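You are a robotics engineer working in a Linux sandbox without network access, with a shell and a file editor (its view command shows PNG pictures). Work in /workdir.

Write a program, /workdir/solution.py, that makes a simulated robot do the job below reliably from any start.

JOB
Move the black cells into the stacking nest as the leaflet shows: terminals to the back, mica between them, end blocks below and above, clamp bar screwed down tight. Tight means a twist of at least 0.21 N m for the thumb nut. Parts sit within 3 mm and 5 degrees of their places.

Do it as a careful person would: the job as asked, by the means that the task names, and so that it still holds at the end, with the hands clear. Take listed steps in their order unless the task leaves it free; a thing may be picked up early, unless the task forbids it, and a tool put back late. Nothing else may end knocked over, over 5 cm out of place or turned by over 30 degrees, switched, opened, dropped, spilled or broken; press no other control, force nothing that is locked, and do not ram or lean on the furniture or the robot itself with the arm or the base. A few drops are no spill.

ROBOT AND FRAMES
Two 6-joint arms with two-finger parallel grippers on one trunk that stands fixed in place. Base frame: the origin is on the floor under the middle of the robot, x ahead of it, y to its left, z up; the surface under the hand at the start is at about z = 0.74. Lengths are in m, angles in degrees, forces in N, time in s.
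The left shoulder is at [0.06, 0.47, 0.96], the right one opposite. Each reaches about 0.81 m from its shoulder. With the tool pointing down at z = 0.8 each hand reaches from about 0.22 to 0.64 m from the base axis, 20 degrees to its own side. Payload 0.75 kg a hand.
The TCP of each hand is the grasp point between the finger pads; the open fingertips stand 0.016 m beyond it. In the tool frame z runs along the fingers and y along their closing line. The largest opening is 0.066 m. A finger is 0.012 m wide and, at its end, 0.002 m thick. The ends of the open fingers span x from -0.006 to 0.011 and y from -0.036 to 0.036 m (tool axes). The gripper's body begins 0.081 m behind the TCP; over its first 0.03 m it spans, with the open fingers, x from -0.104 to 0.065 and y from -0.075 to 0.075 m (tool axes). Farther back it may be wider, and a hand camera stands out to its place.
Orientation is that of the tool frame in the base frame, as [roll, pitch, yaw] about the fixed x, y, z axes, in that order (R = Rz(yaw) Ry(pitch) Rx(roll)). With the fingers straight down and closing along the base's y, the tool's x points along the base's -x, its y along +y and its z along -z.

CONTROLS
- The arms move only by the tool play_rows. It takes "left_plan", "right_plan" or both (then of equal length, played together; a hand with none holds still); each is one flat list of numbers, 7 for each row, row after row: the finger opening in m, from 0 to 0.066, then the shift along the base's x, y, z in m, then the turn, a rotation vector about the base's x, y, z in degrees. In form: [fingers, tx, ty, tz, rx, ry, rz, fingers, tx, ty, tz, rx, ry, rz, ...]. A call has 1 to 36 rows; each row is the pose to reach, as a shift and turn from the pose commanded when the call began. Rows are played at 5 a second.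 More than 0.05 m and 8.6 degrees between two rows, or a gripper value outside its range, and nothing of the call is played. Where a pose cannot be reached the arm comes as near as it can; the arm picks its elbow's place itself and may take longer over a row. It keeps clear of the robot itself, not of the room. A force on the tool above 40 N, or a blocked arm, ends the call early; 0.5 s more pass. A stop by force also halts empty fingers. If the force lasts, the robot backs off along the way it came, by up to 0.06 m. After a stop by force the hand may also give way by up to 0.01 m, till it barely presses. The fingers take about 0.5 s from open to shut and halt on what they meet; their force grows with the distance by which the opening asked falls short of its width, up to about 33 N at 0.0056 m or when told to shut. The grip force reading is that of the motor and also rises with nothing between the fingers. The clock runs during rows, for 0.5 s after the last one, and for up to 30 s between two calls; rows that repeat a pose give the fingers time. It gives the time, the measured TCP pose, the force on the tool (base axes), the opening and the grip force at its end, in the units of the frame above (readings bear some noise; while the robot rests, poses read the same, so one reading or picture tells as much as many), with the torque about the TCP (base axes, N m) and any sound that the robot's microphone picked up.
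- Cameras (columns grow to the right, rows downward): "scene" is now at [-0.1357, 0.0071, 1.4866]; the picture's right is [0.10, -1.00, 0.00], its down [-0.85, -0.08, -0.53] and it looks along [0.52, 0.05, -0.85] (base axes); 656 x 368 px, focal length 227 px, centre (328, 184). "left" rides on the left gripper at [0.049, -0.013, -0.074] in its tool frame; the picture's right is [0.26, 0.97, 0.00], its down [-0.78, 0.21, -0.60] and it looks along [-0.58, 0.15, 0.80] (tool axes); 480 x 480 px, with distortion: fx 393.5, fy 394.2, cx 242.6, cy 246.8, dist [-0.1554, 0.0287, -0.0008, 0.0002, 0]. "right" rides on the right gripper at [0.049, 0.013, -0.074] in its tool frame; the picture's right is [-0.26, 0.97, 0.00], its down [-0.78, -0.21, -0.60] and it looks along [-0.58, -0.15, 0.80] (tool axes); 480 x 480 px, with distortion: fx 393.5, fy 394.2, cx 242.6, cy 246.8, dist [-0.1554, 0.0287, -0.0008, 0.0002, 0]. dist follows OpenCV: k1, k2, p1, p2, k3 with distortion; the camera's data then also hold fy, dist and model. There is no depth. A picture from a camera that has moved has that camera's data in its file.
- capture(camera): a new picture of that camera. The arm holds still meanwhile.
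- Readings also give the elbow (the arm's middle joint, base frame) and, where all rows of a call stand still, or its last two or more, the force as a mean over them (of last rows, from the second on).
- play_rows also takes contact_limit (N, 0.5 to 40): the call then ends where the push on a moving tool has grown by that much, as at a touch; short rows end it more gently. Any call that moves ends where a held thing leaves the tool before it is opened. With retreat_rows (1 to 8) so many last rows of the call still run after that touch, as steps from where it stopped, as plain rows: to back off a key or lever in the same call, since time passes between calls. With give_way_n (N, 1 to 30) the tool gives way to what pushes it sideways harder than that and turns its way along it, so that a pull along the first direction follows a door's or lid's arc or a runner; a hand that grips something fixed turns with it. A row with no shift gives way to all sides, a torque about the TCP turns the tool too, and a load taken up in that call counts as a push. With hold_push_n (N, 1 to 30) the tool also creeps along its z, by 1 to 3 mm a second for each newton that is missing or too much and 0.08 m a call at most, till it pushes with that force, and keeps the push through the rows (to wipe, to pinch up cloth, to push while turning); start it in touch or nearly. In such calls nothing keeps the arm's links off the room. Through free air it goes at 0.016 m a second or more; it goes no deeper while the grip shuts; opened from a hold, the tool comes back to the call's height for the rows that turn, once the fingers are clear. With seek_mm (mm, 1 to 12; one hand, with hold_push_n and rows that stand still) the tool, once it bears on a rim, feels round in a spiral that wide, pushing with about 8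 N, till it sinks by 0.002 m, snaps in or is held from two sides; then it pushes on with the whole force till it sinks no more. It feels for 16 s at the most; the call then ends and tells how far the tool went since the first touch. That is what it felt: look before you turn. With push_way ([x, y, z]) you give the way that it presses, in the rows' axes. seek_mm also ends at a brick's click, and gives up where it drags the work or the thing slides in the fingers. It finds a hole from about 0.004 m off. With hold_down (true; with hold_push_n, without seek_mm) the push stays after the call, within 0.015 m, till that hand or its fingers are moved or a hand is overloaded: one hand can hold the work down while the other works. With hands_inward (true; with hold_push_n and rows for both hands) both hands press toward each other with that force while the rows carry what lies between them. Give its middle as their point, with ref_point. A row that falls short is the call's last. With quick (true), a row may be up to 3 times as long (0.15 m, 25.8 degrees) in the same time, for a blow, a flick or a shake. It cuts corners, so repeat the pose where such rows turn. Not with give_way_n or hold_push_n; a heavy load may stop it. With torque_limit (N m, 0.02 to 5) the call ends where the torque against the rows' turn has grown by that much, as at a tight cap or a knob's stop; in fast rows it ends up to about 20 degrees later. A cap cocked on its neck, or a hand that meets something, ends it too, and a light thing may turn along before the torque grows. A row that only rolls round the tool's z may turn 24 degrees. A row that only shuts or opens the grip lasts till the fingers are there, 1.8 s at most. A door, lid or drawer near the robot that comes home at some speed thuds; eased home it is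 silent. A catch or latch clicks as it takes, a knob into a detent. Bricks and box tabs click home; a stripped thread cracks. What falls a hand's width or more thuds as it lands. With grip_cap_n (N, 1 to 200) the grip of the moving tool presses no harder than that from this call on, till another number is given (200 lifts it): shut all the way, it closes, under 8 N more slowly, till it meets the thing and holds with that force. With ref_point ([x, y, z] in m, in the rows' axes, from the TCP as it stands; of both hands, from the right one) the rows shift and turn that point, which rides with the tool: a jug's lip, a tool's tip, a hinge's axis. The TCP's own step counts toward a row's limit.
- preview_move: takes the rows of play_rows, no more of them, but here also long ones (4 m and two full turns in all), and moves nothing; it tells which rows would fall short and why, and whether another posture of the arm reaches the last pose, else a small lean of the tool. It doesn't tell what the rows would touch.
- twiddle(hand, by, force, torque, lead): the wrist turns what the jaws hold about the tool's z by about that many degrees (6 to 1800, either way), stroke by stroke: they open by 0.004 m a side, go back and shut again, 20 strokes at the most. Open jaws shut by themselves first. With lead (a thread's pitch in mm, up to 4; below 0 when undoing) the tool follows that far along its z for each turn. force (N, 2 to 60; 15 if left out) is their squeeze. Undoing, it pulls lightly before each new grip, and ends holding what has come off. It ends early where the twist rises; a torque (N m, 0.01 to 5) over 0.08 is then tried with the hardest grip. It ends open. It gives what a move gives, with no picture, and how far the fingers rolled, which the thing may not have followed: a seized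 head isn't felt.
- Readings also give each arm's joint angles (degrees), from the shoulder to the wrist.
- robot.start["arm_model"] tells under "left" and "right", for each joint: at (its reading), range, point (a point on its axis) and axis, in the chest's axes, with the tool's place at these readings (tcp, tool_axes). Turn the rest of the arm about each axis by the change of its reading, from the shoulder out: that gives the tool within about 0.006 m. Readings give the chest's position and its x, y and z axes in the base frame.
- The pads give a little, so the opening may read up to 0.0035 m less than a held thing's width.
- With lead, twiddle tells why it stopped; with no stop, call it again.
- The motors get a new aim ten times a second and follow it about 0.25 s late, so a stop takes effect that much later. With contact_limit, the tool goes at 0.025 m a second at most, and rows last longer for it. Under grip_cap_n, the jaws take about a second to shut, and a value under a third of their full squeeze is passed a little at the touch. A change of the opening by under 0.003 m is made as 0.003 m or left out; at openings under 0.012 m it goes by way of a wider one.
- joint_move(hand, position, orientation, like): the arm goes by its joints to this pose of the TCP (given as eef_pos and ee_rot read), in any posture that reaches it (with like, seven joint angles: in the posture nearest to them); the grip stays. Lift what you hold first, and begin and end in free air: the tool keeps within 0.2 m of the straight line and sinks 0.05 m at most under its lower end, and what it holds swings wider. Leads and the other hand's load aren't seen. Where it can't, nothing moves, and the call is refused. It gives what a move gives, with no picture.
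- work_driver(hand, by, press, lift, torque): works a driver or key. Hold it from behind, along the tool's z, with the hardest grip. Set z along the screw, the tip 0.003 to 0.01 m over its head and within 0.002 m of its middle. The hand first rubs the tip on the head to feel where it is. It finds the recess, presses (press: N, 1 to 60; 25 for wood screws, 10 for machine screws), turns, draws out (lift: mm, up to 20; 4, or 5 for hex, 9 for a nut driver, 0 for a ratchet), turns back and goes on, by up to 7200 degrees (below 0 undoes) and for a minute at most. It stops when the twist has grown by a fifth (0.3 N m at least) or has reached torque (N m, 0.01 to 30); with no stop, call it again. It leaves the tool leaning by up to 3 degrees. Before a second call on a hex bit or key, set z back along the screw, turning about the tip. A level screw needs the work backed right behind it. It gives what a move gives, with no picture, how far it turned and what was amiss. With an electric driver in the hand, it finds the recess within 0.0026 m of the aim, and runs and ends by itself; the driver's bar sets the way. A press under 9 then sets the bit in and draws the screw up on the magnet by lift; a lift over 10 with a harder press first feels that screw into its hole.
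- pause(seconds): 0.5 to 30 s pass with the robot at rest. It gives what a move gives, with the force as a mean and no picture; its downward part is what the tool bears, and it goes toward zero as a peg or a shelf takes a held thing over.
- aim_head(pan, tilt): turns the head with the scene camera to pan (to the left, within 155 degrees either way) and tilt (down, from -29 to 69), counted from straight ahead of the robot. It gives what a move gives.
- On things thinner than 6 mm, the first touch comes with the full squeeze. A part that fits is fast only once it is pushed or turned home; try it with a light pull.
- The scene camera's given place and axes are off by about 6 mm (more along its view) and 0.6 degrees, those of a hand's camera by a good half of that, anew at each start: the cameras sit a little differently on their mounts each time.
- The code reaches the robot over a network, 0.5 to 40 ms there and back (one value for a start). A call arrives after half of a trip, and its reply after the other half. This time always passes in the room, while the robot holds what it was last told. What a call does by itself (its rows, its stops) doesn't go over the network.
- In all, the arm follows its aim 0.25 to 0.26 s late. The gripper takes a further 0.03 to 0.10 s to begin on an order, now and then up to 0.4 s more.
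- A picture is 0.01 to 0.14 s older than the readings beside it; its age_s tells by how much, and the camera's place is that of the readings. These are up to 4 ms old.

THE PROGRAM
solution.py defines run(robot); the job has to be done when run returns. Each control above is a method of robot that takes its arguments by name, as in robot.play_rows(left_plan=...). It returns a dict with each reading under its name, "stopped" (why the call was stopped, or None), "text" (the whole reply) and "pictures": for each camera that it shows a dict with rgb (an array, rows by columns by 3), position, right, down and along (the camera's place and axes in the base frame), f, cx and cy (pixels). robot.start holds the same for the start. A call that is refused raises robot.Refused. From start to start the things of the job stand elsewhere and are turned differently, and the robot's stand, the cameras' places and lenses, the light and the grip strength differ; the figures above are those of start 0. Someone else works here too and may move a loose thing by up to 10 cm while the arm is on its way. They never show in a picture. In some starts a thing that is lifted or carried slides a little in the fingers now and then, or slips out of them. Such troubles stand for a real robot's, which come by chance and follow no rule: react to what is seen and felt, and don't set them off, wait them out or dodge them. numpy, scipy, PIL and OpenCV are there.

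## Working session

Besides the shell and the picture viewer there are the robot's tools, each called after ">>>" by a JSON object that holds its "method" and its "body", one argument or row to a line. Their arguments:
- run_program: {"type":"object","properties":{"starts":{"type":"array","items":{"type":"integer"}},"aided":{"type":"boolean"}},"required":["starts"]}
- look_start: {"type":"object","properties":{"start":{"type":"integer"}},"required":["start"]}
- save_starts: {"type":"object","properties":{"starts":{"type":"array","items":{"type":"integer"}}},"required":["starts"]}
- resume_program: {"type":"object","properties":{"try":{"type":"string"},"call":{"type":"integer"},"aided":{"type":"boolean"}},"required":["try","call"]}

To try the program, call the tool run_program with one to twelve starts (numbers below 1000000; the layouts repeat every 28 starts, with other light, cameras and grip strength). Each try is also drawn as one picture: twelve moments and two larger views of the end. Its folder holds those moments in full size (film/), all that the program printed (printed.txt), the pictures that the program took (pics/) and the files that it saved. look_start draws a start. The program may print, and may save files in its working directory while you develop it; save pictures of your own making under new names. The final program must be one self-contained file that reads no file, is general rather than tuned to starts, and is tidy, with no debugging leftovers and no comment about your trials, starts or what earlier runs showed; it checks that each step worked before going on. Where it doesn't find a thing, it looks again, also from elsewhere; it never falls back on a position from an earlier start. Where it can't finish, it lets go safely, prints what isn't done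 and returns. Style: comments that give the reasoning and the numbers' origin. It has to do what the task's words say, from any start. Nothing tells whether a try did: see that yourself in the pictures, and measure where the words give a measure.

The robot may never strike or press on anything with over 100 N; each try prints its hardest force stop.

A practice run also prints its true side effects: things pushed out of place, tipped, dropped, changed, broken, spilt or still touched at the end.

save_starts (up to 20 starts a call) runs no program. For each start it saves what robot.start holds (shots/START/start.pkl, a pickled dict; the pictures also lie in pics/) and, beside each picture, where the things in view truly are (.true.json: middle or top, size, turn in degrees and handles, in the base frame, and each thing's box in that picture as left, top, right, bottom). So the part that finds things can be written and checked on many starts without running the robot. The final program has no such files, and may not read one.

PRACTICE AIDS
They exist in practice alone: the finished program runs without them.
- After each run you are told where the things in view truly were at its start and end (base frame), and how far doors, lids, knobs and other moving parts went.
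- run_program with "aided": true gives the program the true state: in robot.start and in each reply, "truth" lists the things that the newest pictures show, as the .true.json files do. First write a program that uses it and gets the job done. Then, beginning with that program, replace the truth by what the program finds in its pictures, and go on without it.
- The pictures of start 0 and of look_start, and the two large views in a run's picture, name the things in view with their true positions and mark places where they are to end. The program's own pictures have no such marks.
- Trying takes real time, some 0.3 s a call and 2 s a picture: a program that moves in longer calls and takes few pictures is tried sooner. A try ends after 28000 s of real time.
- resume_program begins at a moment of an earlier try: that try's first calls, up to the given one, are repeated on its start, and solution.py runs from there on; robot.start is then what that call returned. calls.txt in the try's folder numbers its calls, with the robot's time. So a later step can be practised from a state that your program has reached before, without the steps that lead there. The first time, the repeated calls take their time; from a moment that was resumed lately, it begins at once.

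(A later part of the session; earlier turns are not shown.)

```bash
cd /workdir && cut -c1-160 tmp/o1.txt; cut -c1-160 tmp/o2.txt
```

```text
start85 17 block held old 32/48 new 29/44 d [-0.2  0.  -0.1 -0.3 -0.3  0.2] tool 0.1 [(0, 1, 22)] lean35.3 tilt-0.3 yaw0.1 x0.8 al-52.8 d-4.2 4.0s
start85 18 block held old 27/34 new 27/35 d [0. 0. 0. 0. 0. 0.] tool 0.1 [(0, 1, 22)] lean35.8 tilt-0.7 yaw0.6 x0.9 al-52.9 d-4.3 2.1s
start85 45 mica held old 117/142 new 117/142 d [ 0.  0.  0. -0. -0. -0.] tool 0.2 [(1, 1, 0)] lean12.2 tilt-0.3 yaw-179.9 x-0.1 al-23.4 d-4.6 1.7s
start85 109 block lies old 171/175 new 170/174 d [ 0.1  0.6 -0.  -0.4  0.  -0.2] tool 0.8 []  0.8s
start85 117 bar lies old 114/125 new 182/206 d [-0.6  1.  -1.8 -0.5 -0.6  0. ] tool 0.4 []  0.4s
start85 118 bar lies old 119/132 new 194/214 d [-0.6  0.9 -1.8 -0.2 -0.9 -0. ] tool 0.3 []  0.3s
start85 119 bar held old 104/118 new 174/194 d [-0.8  1.  -2.6 -0.5  1.2  0.1] tool 0.6 [] lean-35.6 tilt0.4 yaw-179.4 x0.2 al46.2 d1.1 0.6s
start85 120 bar held old 116/133 new 174/200 d [-0.9  1.5 -2.7 -0.1  0.6  0. ] tool 0.0 [] lean-35.6 tilt0.0 yaw-179.4 x0.4 al45.4 d1.5 1.0s
start85 121 bar held old 86/110 new 137/164 d [-0.7  1.4 -2.1 -0.3  0.5  0. ] tool 0.0 [] lean-35.5 tilt0.1 yaw-179.4 x0.4 al45.4 d1.4 1.1s
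start85 122 bar held old 78/102 new 133/157 d [-0.7  1.5 -1.9 -0.6  0.8  0.1] tool 0.0 [] lean-35.3 tilt0.5 yaw-179.4 x0.4 al45.3 d1.3 0.9s
start85 123 bar held old 121/143 new 176/203 d [-0.6  1.1 -1.8 -0.2  0.5  0. ] tool 0.0 [] lean-35.7 tilt0.3 yaw-179.4 x0.4 al45.5 d1.3 1.2s
start85 124 bar held old 116/140 new 173/202 d [-0.5  1.1 -1.2 -0.5  0.5  0.1] tool 0.0 [] lean-35.5 tilt0.4 yaw-179.4 x0.4 al45.6 d0.9 1.5s
start85 125 bar held old 90/111 new 142/168 d [-0.6  1.2 -1.8 -0.3  0.6  0.1] tool 0.1 [] lean-35.7 tilt0.4 yaw-179.4 x0.4 al45.5 d1.3 1.6s
start85 126 bar held old 80/101 new 132/156 d [-0.6  1.4 -1.8 -0.5  0.6  0.1] tool 0.0 [] lean-35.5 tilt0.4 yaw-179.5 x0.4 al45.3 d1.4 2.1s
start85 127 bar held old 86/108 new 144/168 d [-0.6  1.4 -1.9 -0.4  0.6  0.1] tool 0.0 [] lean-35.6 tilt0.5 yaw-179.5 x0.4 al45.4 d1.4 1.8s
start85 128 bar held old 121/143 new 168/198 d [-0.4  1.3 -0.9 -1.   0.4  0.2] tool 0.0 [] lean-35.1 tilt0.3 yaw-179.4 x0.4 al45.5 d0.8 1.7s
start85 129 bar held old 121/142 new 173/202 d [-0.4  1.3 -1.6 -0.5  0.5  0.2] tool 0.0 [] lean-35.6 tilt0.4 yaw-179.4 x0.3 al45.5 d1.1 2.9s
start85 130 bar held old 125/146 new 178/195 d [-0.6  1.4 -2.3 -0.2  0.6  0.1] tool 0.3 [] lean-36.1 tilt0.5 yaw-179.6 x0.4 al45.4 d1.4 1.9s
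start85 131 bar lies old 108/110 new 186/187 d [-0.4  1.1 -1.5 -0.7  1.   0.2] tool 0.0 []  2.0s
start76 32 mica held old 116/117 new 124/125 d [ 0.  -1.5 -0.   0.   0.   0. ] tool 0.0 [(0, 9, -2)] lean24.0 tilt0.3 yaw0.0 x-0.1 al18.8 d-4.6 1.2s
start76 55 mica held old 144/144 new 141/141 d [ 0. -0. -0.  0. -0.  0.] tool 0.0 [(0, 0, 0)] lean0.1 tilt-0.2 yaw0.0 x0.0 al1.1 d-4.0 0.9s
start76 76 mica held old 143/143 new 141/141 d [ 0. -0. -0.  0. -0.  0.] tool 0.0 [(0, 0, 0)] lean-0.3 tilt-0.1 yaw-0.2 x0.1 al0.5 d-3.5 0.8s
start76 99 mica held old 143/144 new 141/142 d [-0.  0.  0. -0.  0. -0.] tool 0.0 [(0, 1, 4)] lean-0.1 tilt-0.3 yaw0.1 x0.1 al-0.0 d-4.1 0.7s
start76 122 mica held old 195/195 new 195/195 d [0. 0. 0. 0. 0. 0.] tool 0.0 [(1, 1, 0)] lean-39.1 tilt-0.7 yaw-179.9 x-0.2 al-17.3 d-4.3 0.7s
start76 123 mica held old 188/193 new 188/193 d [ 0.  0.  0. -0.  0.  0.] tool 0.0 [(1, 1, 0)] lean-39.2 tilt-0.7 yaw180.0 x-0.1 al-17.3 d-4.4 1.3s
start76 124 mica held old 180/184 new 180/184 d [0. 0. 0. 0. 0. 0.] tool 0.0 [(1, 1, 0)] lean-39.2 tilt-0.7 yaw180.0 x-0.1 al-17.3 d-4.3 1.8s
start76 125 mica held old 184/192 new 184/192 d [-0.  0.  0.  0.  0. -0.] tool 0.0 [(1, 1, 0)] lean-39.2 tilt-0.7 yaw-180.0 x-0.1 al-17.3 d-4.3 1.9s
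start76 136 block held old 147/196 new 147/196 d [0. 0. 0. 0. 0. 0.] tool 0.0 [(0, 0, 0)] lean-39.0 tilt-0.3 yaw-5.1 x0.7 al13.4 d-4.2 0.8s
start76 137 block held old 147/171 new 146/170 d [-0.  0.  0. -0.  0. -0.] tool 0.0 [(0, 1, 10)] lean-40.1 tilt-0.3 yaw-5.6 x0.5 al13.5 d-4.6 1.8s
start76 138 block held old 148/175 new 148/175 d [-0.  0. -0.  0. -0.  0.] tool 0.0 [(0, 3, 8)] lean-36.1 tilt-0.4 yaw-4.9 x0.4 al13.1 d-4.7 2.0s
start76 139 block held old 135/154 new 135/154 d [-0.  0.  0.  0.  0.  0.] tool 0.0 [(0, 2, 8)] lean-36.1 tilt-0.4 yaw-4.9 x0.4 al13.1 d-4.7 1.8s
start76 140 block held old 133/156 new 132/156 d [ 0. -0. -0. -0. -0. -0.] tool 0.0 [(0, 3, 8)] lean-36.2 tilt-0.4 yaw-4.9 x0.4 al13.2 d-4.7 1.7s
start76 141 block held old 129/171 new 150/181 d [ 0.   7.2 -0.   0.   0.2  0. ] tool 0.0 [(0, 18, 8)] lean-29.4 tilt-0.1 yaw-4.2 x0.2 al5.3 d-4.9 2.0s
start76 142 block held old 127/179 new 139/183 d [ 0.1  7.4 -0.8 -0.8  0.2 -0.1] tool 0.0 [(0, 13, 6)] lean-30.2 tilt-0.0 yaw-4.0 x0.1 al5.1 d-4.0 3.0s
start76 143 block held old 134/169 new 142/174 d [-0.   7.3  0.  -0.1  0.  -0. ] tool 0.0 [(0, 9, 8)] lean-29.6 tilt0.1 yaw-3.9 x0.2 al5.1 d-4.9 2.3s
start76 148 block held old 95/105 new 95/105 d [-0.  0. -0. -0.  0. -0.] tool 0.0 [(0, 29, -2)] lean-2.4 tilt-0.8 yaw0.9 x-0.9 al-0.6 d-2.0 1.9s
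start76 154 bar lies old 97/105 new 176/177 d [-0.2  1.3 -1.   0.1 -0.3 -0. ] tool 0.1 []  0.6s
start76 156 bar held old 115/126 new 187/188 d [ 0.1  1.1  0.2 -0.4  0.6  0.2] tool 0.0 [] lean5.4 tilt0.8 yaw-179.4 x0.2 al-1.5 d-1.2 0.7s
start76 184 nut lies old 57/57 new 73/74 d [ 0.  -0.  -0.1  0.5 -1.  -0.3] tool 0.5 []  0.6s
start76 185 nut lies old 56/60 new 68/74 d [ 0.1  0.  -0.1  0.8 -1.3  0.1] tool 0.4 []  0.3s
start76 186 nut held old 45/53 new 57/64 d [-0.2 -0.6 -0.7 -3.8  1.3  0.1] tool 0.0 [] lean-19.5 tilt-1.5 yaw0.0 x0.2 al0.8 d1.0 0.3s
start60 29 mica held old 138/138 new 136/136 d [-0. -0.  0.  0.  0. -0.] tool 0.0 [(0, 0, 0)] lean-0.1 tilt-0.0 yaw-0.2 x0.1 al-4.6 d-3.3 0.5s
start60 37 mica held old 123/128 new 123/134 d [-0.  -0.  -0.  -0.  -0.1 -0. ] tool 0.0 [(2, 21, 2)] lean10.9 tilt-0.9 yaw-0.1 x-0.2 al-27.7 d-4.7 1.4s
start60 118 block held old 123/168 new 123/168 d [-0. -0. -0.  0.  0. -0.] tool 0.0 [(-19, 0, 26)] lean-30.6 tilt0.2 yaw180.0 x0.1 al18.6 d-5.7 4.0s
start60 119 block held old 121/174 new 121/174 d [ 0.  0.  0.  0. -0.  0.] tool 0.1 [(-21, 0, 26)] lean-30.6 tilt0.3 yaw180.0 x0.1 al18.6 d-5.7 3.1s
start60 124 bar held old 131/141 new 199/200 d [-0.1 -0.2 -0.1 -0.2  0.8  0.1] tool 2.8 [] lean-18.3 tilt0.3 yaw180.0 x0.2 al-1.4 d-0.1 0.6s
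start60 131 bar lies old 106/109 new 304/306 d [ 0.   0.2  0.4 -0.4  1.2  0.1] tool 0.0 []  1.0s
barH 27 [83. 90.] [73. 81.]
barL 9 [89. 95.] [85. 86.]
blockH 41 [83. 83.] [60. 59.]
blockL 31 [85. 87.] [47. 50.]
cellH 85 [77. 77.] [66. 69.]
cellL 61 [82. 82.] [67. 71.]
micaH 84 [94. 94.] [68. 67.]
micaL 68 [96. 96.] [84. 84.]
nutH 77 [86. 86.] [62. 65.]
nutL 87 [80. 80.] [39. 38.]
start67 15 nut held old 56/57 new 56/57 d [0. 0. 0. 0. 0. 0.] tool 1.0 [] lean-26.8 tilt-0.2 yaw-1.2 x0.1 al-0.4 d1.1 0.4s
start67 82 mica held old 167/167 new 136/136 d [-0.1 -0.6  0.2 -0.  -0.8  0. ] tool 0.0 [(0, 25, 4)] lean-0.1 tilt0.8 yaw-0.1 x0.1 al0.1 d-0.3 0.7s
start67 101 mica held old 145/145 new 142/142 d [ 0.  0. -0.  0. -0.  0.] tool 0.1 [(0, 0, 0)] lean0.2 tilt0.8 yaw0.1 x0.0 al-0.4 d-3.0 1.0s
start67 126 mica held old 190/190 new 190/190 d [0. 0. 0. 0. 0. 0.] tool 0.0 [(0, 0, 0)] lean-35.9 tilt0.8 yaw0.4 x0.2 al18.5 d-1.0 1.5s
start67 127 mica held old 181/186 new 181/186 d [ 0.  0.  0. -0. -0. -0.] tool 0.0 [(0, 0, 0)] lean-36.0 tilt0.8 yaw0.4 x0.1 al18.5 d-1.1 1.6s
start67 128 mica held old 177/183 new 177/183 d [0. 0. 0. 0. 0. 0.] tool 0.0 [(0, 0, 0)] lean-36.0 tilt0.8 yaw0.4 x0.1 al18.5 d-1.1 2.0s
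start67 129 mica held old 181/183 new 181/183 d [-0. -0. -0.  0. -0.  0.] tool 0.0 [(0, 0, 0)] lean-36.0 tilt0.8 yaw0.4 x0.1 al18.5 d-1.1 1.5s
start67 130 mica held old 180/183 new 180/183 d [-0. -0. -0. -0. -0. -0.] tool 0.0 [(0, 0, 0)] lean-36.0 tilt0.8 yaw0.4 x0.1 al18.5 d-1.1 1.4s
start67 131 mica held old 177/183 new 177/183 d [ 0. -0.  0. -0.  0.  0.] tool 0.0 [(0, 0, 0)] lean-36.0 tilt0.8 yaw0.4 x0.1 al18.5 d-1.1 2.0s
start67 132 mica held old 185/186 new 185/186 d [ 0.  0.  0.  0. -0. -0.] tool 0.0 [(0, 0, 0)] lean-36.0 tilt0.8 yaw0.4 x0.1 al18.5 d-1.1 1.7s
start67 133 mica held old 180/184 new 180/184 d [-0.  0.  0.  0.  0. -0.] tool 0.0 [(0, 0, 0)] lean-36.0 tilt0.8 yaw0.4 x0.1 al18.5 d-1.1 1.6s
start67 134 mica held old 181/184 new 181/184 d [-0.  0. -0.  0. -0.  0.] tool 0.0 [(0, 0, 0)] lean-36.0 tilt0.8 yaw0.4 x0.1 al18.5 d-1.1 1.3s
start67 135 mica held old 180/182 new 180/183 d [ 0. -0.  0.  0.  0. -0.] tool 0.0 [(0, 0, 0)] lean-36.0 tilt0.8 yaw0.4 x0.1 al18.5 d-1.1 1.1s
start67 136 mica held old 178/183 new 178/182 d [ 0. -0.  0. -0.  0. -0.] tool 0.0 [(0, 0, 0)] lean-36.0 tilt0.8 yaw0.4 x0.1 al18.5 d-1.1 2.2s
start67 137 mica held old 173/182 new 174/183 d [ 0.  0. -0.  0. -0.  0.] tool 0.0 [(0, 0, 0)] lean-36.1 tilt0.8 yaw0.3 x0.2 al18.5 d-1.0 3.2s
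start67 138 mica held old 176/184 new 176/184 d [0. 0. 0. 0. 0. 0.] tool 0.0 [(0, 0, 0)] lean-35.9 tilt0.8 yaw0.4 x0.1 al18.5 d-1.0 3.1s
start67 140 cell lies old 281/336 new 320/398 d [ 0.2 -0.1 -0.3 -0.2 -1.6 -0.1] tool 0.0 []  1.0s
start67 151 block held old 125/154 new 125/154 d [0. 0. 0. 0. 0. 0.] tool 0.0 [(0, 36, -2)] lean-39.2 tilt-0.7 yaw0.2 x0.0 al-7.6 d-2.3 3.1s
start67 152 block held old 131/149 new 131/149 d [-0.  0.  0.  0.  0.  0.] tool 0.0 [(0, 23, -6)] lean-39.3 tilt-0.7 yaw0.2 x0.0 al-7.6 d-2.3 3.7s
start67 153 block held old 126/143 new 126/143 d [0. 0. 0. 0. 0. 0.] tool 0.0 [(0, 35, -4)] lean-39.3 tilt-0.7 yaw0.2 x0.0 al-7.6 d-2.3 3.3s
start67 154 block held old 127/138 new 127/138 d [0. 0. 0. 0. 0. 0.] tool 0.0 [(0, 20, 2)] lean-39.4 tilt-0.7 yaw0.2 x0.0 al-7.6 d-2.2 3.4s
start67 155 block held old 125/139 new 125/139 d [0. 0. 0. 0. 0. 0.] tool 0.0 [(0, 4, 2)] lean-39.5 tilt-0.7 yaw0.2 x0.0 al-7.6 d-2.1 3.1s
start67 156 block held old 132/150 new 132/150 d [ 0. -0. -0. -0. -0. -0.] tool 0.0 [(0, 6, 2)] lean-39.4 tilt-0.7 yaw0.3 x-0.0 al-7.6 d-2.2 3.6s
start67 157 block held old 121/141 new 121/141 d [0. 0. 0. 0. 0. 0.] tool 0.0 [(0, 12, -6)] lean-39.4 tilt-0.7 yaw0.2 x0.0 al-7.6 d-2.2 3.5s
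start67 158 block held old 134/151 new 134/151 d [ 0.  0.  0.  0. -0. -0.] tool 0.0 [(0, 0, 0)] lean-39.4 tilt-0.7 yaw0.2 x0.0 al-7.6 d-2.2 3.1s
start67 159 block held old 117/136 new 117/136 d [0. 0. 0. 0. 0. 0.] tool 0.0 [(0, 0, 0)] lean-39.4 tilt-0.7 yaw0.2 x0.0 al-7.6 d-2.2 2.4s
start67 160 block held old 125/147 new 125/147 d [-0.  0. -0.  0. -0.  0.] tool 0.0 [(0, 24, -6)] lean-39.4 tilt-0.7 yaw0.2 x0.0 al-7.6 d-2.2 2.3s
start67 172 nut lies old 67/71 new 72/77 d [ 0.3 -0.8 -0.2  0.1 -0.2 -0.4] tool 0.7 []  0.3s
start75 3 nut lies old 14/21 new 26/26 d [ 0.1 -1.3 -0.9 -8.9 -0.3  0.1] tool 0.1 []  0.7s
start75 4 mica lies old 94/94 new 123/126 d [ -0.1  -0.4  -1.3   3.9 -16.6   0.5] tool 0.7 []  1.4s
start75 26 mica held old 181/183 new 182/184 d [ 0.  0.  0. -0.  0.  0.] tool 1.1 [] lean0.5 tilt-0.4 yaw0.1 x0.2 al0.8 d-3.4 0.5s
start75 47 mica held old 155/155 new 152/152 d [-0. -0. -0.  0. -0. -0.] tool 0.0 [(0, 0, 0)] lean0.1 tilt-0.1 yaw0.0 x0.1 al1.2 d-5.2 1.1s
start75 77 mica lies old 166/166 new 140/140 d [-0.   0.2  0.  -0.   0.3  0. ] tool 0.1 [(0, 0, 0)]  1.1s
start75 78 mica lies old 151/151 new 147/147 d [-0. -0. -0.  0. -0. -0.] tool 0.0 [(0, 0, 0)]  0.7s
start75 79 mica held old 118/126 new 109/115 d [-0.  -0.  -0.1  0.1 -0.   0. ] tool 0.0 [(0, 0, 0)] lean0.3 tilt-0.2 yaw-0.2 x0.1 al7.1 d-4.6 1.0s
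start75 98 mica lies old 165/165 new 165/165 d [0.2 0.8 1.  0.2 0.1 0. ] tool 1.0 []  0.6s
start75 100 mica held old 157/158 new 156/157 d [-0.   0.5  0.1 -0.  -0.5 -0. ] tool 0.7 [] lean0.2 tilt0.4 yaw-0.2 x0.1 al0.5 d-4.0 0.6s
start75 115 cell held old 265/344 new 266/366 d [-0.1 -0.  -0.1 -0.   1.2  0. ] tool 0.4 [] lean0.2 tilt1.1 yaw0.2 x-1.4 al1.3 d-4.4 2.9s
start75 122 mica held old 201/201 new 201/201 d [0. 0. 0. 0. 0. 0.] tool 0.0 [(0, 0, 0)] lean-36.1 tilt-0.2 yaw-0.5 x0.2 al17.5 d-5.1 1.0s
start75 123 mica held old 184/196 new 186/196 d [ 0. -0. -0.  0. -0.  0.] tool 0.0 [(0, 0, 0)] lean-36.1 tilt-0.2 yaw-0.6 x0.2 al17.5 d-5.1 1.7s
start75 124 mica held old 166/186 new 165/185 d [ 0. -0. -0.  0. -0.  0.] tool 0.0 [(0, 0, 0)] lean-36.2 tilt-0.2 yaw-0.5 x0.2 al17.6 d-5.2 1.3s
start75 125 mica held old 166/188 new 166/188 d [0. 0. 0. 0. 0. 0.] tool 0.0 [(0, 0, 0)] lean-36.2 tilt-0.2 yaw-0.5 x0.2 al17.6 d-5.2 1.3s
start75 126 mica held old 162/176 new 162/176 d [-0.  0.  0.  0.  0.  0.] tool 0.0 [(0, 0, 0)] lean-36.2 tilt-0.2 yaw-0.6 x0.2 al17.6 d-5.2 1.5s
start75 130 cell held old 251/324 new 314/384 d [ 0.2 -0.  -0.4 -0.  -1.4  0.3] tool 0.0 [] lean-0.5 tilt0.7 yaw-0.1 x-1.4 al0.3 d-5.4 0.5s
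start75 137 block held old 183/194 new 183/194 d [0. 0. 0. 0. 0. 0.] tool 0.0 [(0, 0, 0)] lean-42.7 tilt-0.4 yaw0.1 x0.1 al5.0 d-5.0 0.7s
start75 138 block held old 143/171 new 144/172 d [-0. -0.  0. -0.  0. -0.] tool 0.0 [(0, 0, 0)] lean-42.8 tilt-0.4 yaw0.1 x0.1 al5.0 d-5.1 1.6s
start75 139 block held old 164/172 new 164/172 d [0. 0. 0. 0. 0. 0.] tool 0.0 [(0, 0, 0)] lean-42.7 tilt-0.4 yaw0.0 x0.1 al5.0 d-5.1 1.7s
start75 140 block held old 154/168 new 154/168 d [-0.  0.  0. -0.  0. -0.] tool 0.0 [(0, 0, 0)] lean-42.7 tilt-0.4 yaw0.1 x0.1 al5.0 d-5.1 1.6s
start75 142 bar lies old 97/109 new 213/215 d [ 0.3 -1.9 -0.9  0.2 -1.6  0.1] tool 0.2 []  0.9s
start75 143 bar lies old 110/122 new 202/204 d [ 0.1 -1.8 -0.1  0.6 -0.8  0.2] tool 0.1 []  0.4s
start75 146 bar lies old 95/107 new 238/240 d [ 0.3 -2.  -1.   0.2 -1.7  0.1] tool 0.2 []  0.8s
start75 147 bar lies old 103/115 new 197/200 d [ 0.3 -1.5 -1.1 -0.1 -1.3  0. ] tool 0.2 []  0.6s
start75 148 bar held old 135/153 new 187/203 d [-0.  -1.2  0.2  0.4 -0.9  0.2] tool 0.0 [] lean-0.6 tilt1.2 yaw0.2 x-1.0 al0.7 d-0.3 1.1s
start59 4 nut lies old 14/21 new 24/24 d [ 0.8 -1.1 -1.  -6.9 -5.2 -0. ] tool 0.1 []  0.5s
start59 35 mica lies old 177/177 new 177/177 d [-0.1 -0.6  0.8 -0.2 -0.1 -0. ] tool 0.9 []  0.5s
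start59 36 mica held old 155/158 new 154/157 d [-0.1  1.1 -0.2  0.  -1.   0. ] tool 0.9 [] lean0.2 tilt-0.8 yaw179.9 x-0.0 al-0.9 d-4.3 0.5s
start59 52 bar lies old 84/97 new 155/155 d [ 0.7  0.4 -0.9 -1.1 -3.8 -0.1] tool 0.1 []  0.6s
start59 55 block lies old 47/53 new 95/104 d [ 2.5  1.5 -2.   0.   3.3  0.1] tool 0.3 []  0.4s
start59 120 mica held old 186/195 new 185/194 d [-0. -0. -0. -0. -0.  0.] tool 0.0 [(3, 3, 0)] lean-38.7 tilt-0.2 yaw-0.3 x0.1 al17.7 d-4.3 1.9s
start59 132 bar lies old 86/97 new 155/155 d [ 0.7  0.3 -0.9 -0.9 -4.3 -0.1] tool 0.0 []  1.1s
start59 135 block lies old 61/62 new 94/101 d [ 0.2 -0.2  1.3 -0.7  3.3 -0.4] tool 0.2 []  0.2s
start59 139 bar lies old 84/97 new 155/156 d [ 0.8  0.4 -1.  -1.1 -4.4 -0.1] tool 0.1 []  1.0s
start59 142 block lies old 61/64 new 99/102 d [ 2.1  0.1 -1.   0.6  4.2  0.4] tool 0.2 []  0.6s
start59 151 bar lies old 134/144 new 147/149 d [  0.  -14.7  -0.2  -0.5  -0.1   0. ] tool 0.2 []  0.6s
start59 153 bar held old 130/153 new 147/152 d [ -0.1 -14.2  -0.2  -0.4   0.4   0.1] tool 0.0 [(-18, 19, -12)] lean18.9 tilt0.4 yaw179.8 x-1.1 al8.8 d-1.3 1.4s
start59 154 bar held old 124/133 new 131/138 d [ -0.  -14.3  -0.1  -0.3   0.2   0. ] tool 0.1 [(-8, 8, -12)] lean18.8 tilt0.2 yaw179.8 x-1.1 al8.9 d-1.3 2.0s
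start59 155 bar held old 123/132 new 127/133 d [ -0.  -14.4  -0.2  -0.4   0.2   0. ] tool 0.0 [(-8, 8, -12)] lean18.7 tilt0.2 yaw179.9 x-1.1 al8.9 d-1.3 1.9s
start59 156 bar held old 87/97 new 99/114 d [ 0.  -0.   0.1  0.1  0.  -0. ] tool 0.1 [(-8, 8, -14)] lean18.2 tilt0.0 yaw179.9 x-1.2 al-5.4 d-1.6 1.9s
start59 157 bar held old 125/137 new 147/148 d [ -0. -18.   0.  -0.  -0.   0.] tool 0.0 [(-8, 19, -18)] lean24.5 tilt-0.0 yaw-179.8 x-1.2 al12.8 d-1.2 1.9s
start59 160 bar held old 85/86 new 104/104 d [ -0.  -18.3  -0.   -0.    0.3   0. ] tool 0.1 [(-1, 12, -18)] lean29.1 tilt0.3 yaw-179.8 x-1.2 al13.1 d-1.1 1.9s
start59 161 bar held old 103/111 new 110/110 d [ -0.1 -13.6  -0.3  -0.7   0.2   0.2] tool 0.0 [(-2, 8, -12)] lean30.0 tilt0.2 yaw-180.0 x-1.2 al8.5 d-0.8 1.8s
start59 162 bar held old 110/112 new 105/116 d [ 0.6  0.5  1.5  1.9 -0.  -0.7] tool 0.0 [] lean31.7 tilt-0.0 yaw-179.2 x-1.7 al-5.6 d-2.2 0.6s
start59 163 bar held old 99/103 new 104/104 d [ -0.1 -13.3  -0.3  -0.4   0.2   0.1] tool 0.0 [(0, 8, -12)] lean34.7 tilt0.2 yaw180.0 x-1.2 al8.5 d-0.5 1.9s
start59 164 bar held old 105/106 new 107/108 d [-0.  -0.2 -0.  -0.   0.   0. ] tool 0.0 [(1, 11, -18)] lean39.1 tilt0.0 yaw-179.9 x-1.3 al-4.6 d-0.6 1.6s
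start59 165 bar held old 103/109 new 110/110 d [ -0.2 -11.1  -0.5  -0.7   0.1   0.3] tool 0.2 [(1, 8, -10)] lean40.0 tilt0.1 yaw179.9 x-1.0 al6.3 d-0.0 1.0s
start59 167 bar lies old 106/115 new 114/114 d [ 0.  -1.7  0.   0.2 -0.1 -0.1] tool 0.1 []  0.4s
start59 170 bar held old 168/182 new 171/182 d [-0.  -1.   0.   0.   0.2  0. ] tool 0.0 [] lean-18.3 tilt0.1 yaw0.2 x1.2 al-4.6 d-1.4 0.6s
start59 178 nut held old 50/51 new 55/60 d [ 0.   0.1  0.1 -1.7  1.3  0.2] tool 0.0 [] lean-1.5 tilt-1.3 yaw0.3 x1.2 al-0.4 d0.7 0.6s
start59 192 nut lies old 63/70 new 64/76 d [ 1.1 -0.   0.1 -0.5 -0.4 -0.1] tool 0.9 []  0.4s
start59 194 nut held old 48/51 new 56/62 d [-0.2  0.  -0.   0.3  1.9  0. ] tool 0.4 [] lean-15.4 tilt-2.1 yaw-0.3 x0.2 al0.0 d1.2 0.7s
barH 38 [88. 93.] [72. 75.]
barL 17 [89. 96.] [82. 89.]
blockH 36 [86. 86.] [71. 78.]
blockL 30 [87. 87.] [69. 69.]
cellH 82 [78. 78.] [68. 69.]
cellL 66 [84. 85.] [68. 68.]
micaH 97 [94. 95.] [76. 75.]
micaL 95 [96. 96.] [75. 83.]
nutH 41 [87. 86.] [66. 67.]
nutL 91 [80. 81.] [54. 57.]
```

```bash
cd /workdir && ls && wc -l src/* && cat an14.py && cat build.sh
```

```text
__pycache__
an10.py
an11.py
an12.py
an13.py
an14.py
an15.py
an24.py
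an3.py
an4.py
an5.py
an6.py
an7.py
an8.py
an9.py
build.sh
debug.py
dev.py
e1.py
edit.py
ex10.py
ex11.py
ex12.py
ex2.py
ex20.py
ex21.py
ex22.py
ex23.py
ex24.py
ex25.py
ex3.py
ex30.py
ex31.py
ex32.py
ex33.py
ex34.py
ex4.py
ex5.py
ex6.py
ex7.py
ex8.py
ex9.py
ex_base.py
exlib.py
fingfit.py
geo.py
geofit.py
geofit2.py
geofit3.py
gripfit.py
kin.py
lf.py
lg.py
mont.py
pics
pl1.py
pl2.py
pl3.py
pl4.py
runs
shots
solution.py
src
st1.py
start0
stop6.py
sv1.py
sv2.py
sv3.py
sv4.py
t1.py
t2.py
t3.py
t4.py
t5.py
t6.py
t7.py
t8.py
tmp
zz.py
   79 src/a_head.py
  342 src/b_vision.py
   60 src/c_shapes.py
  148 src/d_reach.py
  167 src/e_arm.py
  220 src/f_bench.py
  202 src/g_find.py
  229 src/g_plan.py
  170 src/h_handle.py
   93 src/i_screw.py
  125 src/j_job.py
 1835 total
from dev import *
import dev
dev.VERBOSE=True
ims=[]
for a in sys.argv[1:]:
    r,n=a.split(':'); B,v=relook(r,int(n)); ims.append(overlay(v,1.2))
mont(ims,'tmp/m.png',min(3,len(ims)))
#!/bin/bash
cd /workdir; cat src/[a-z]_*.py debug.py "$@" > solution.py; python3 -m py_compile solution.py
```

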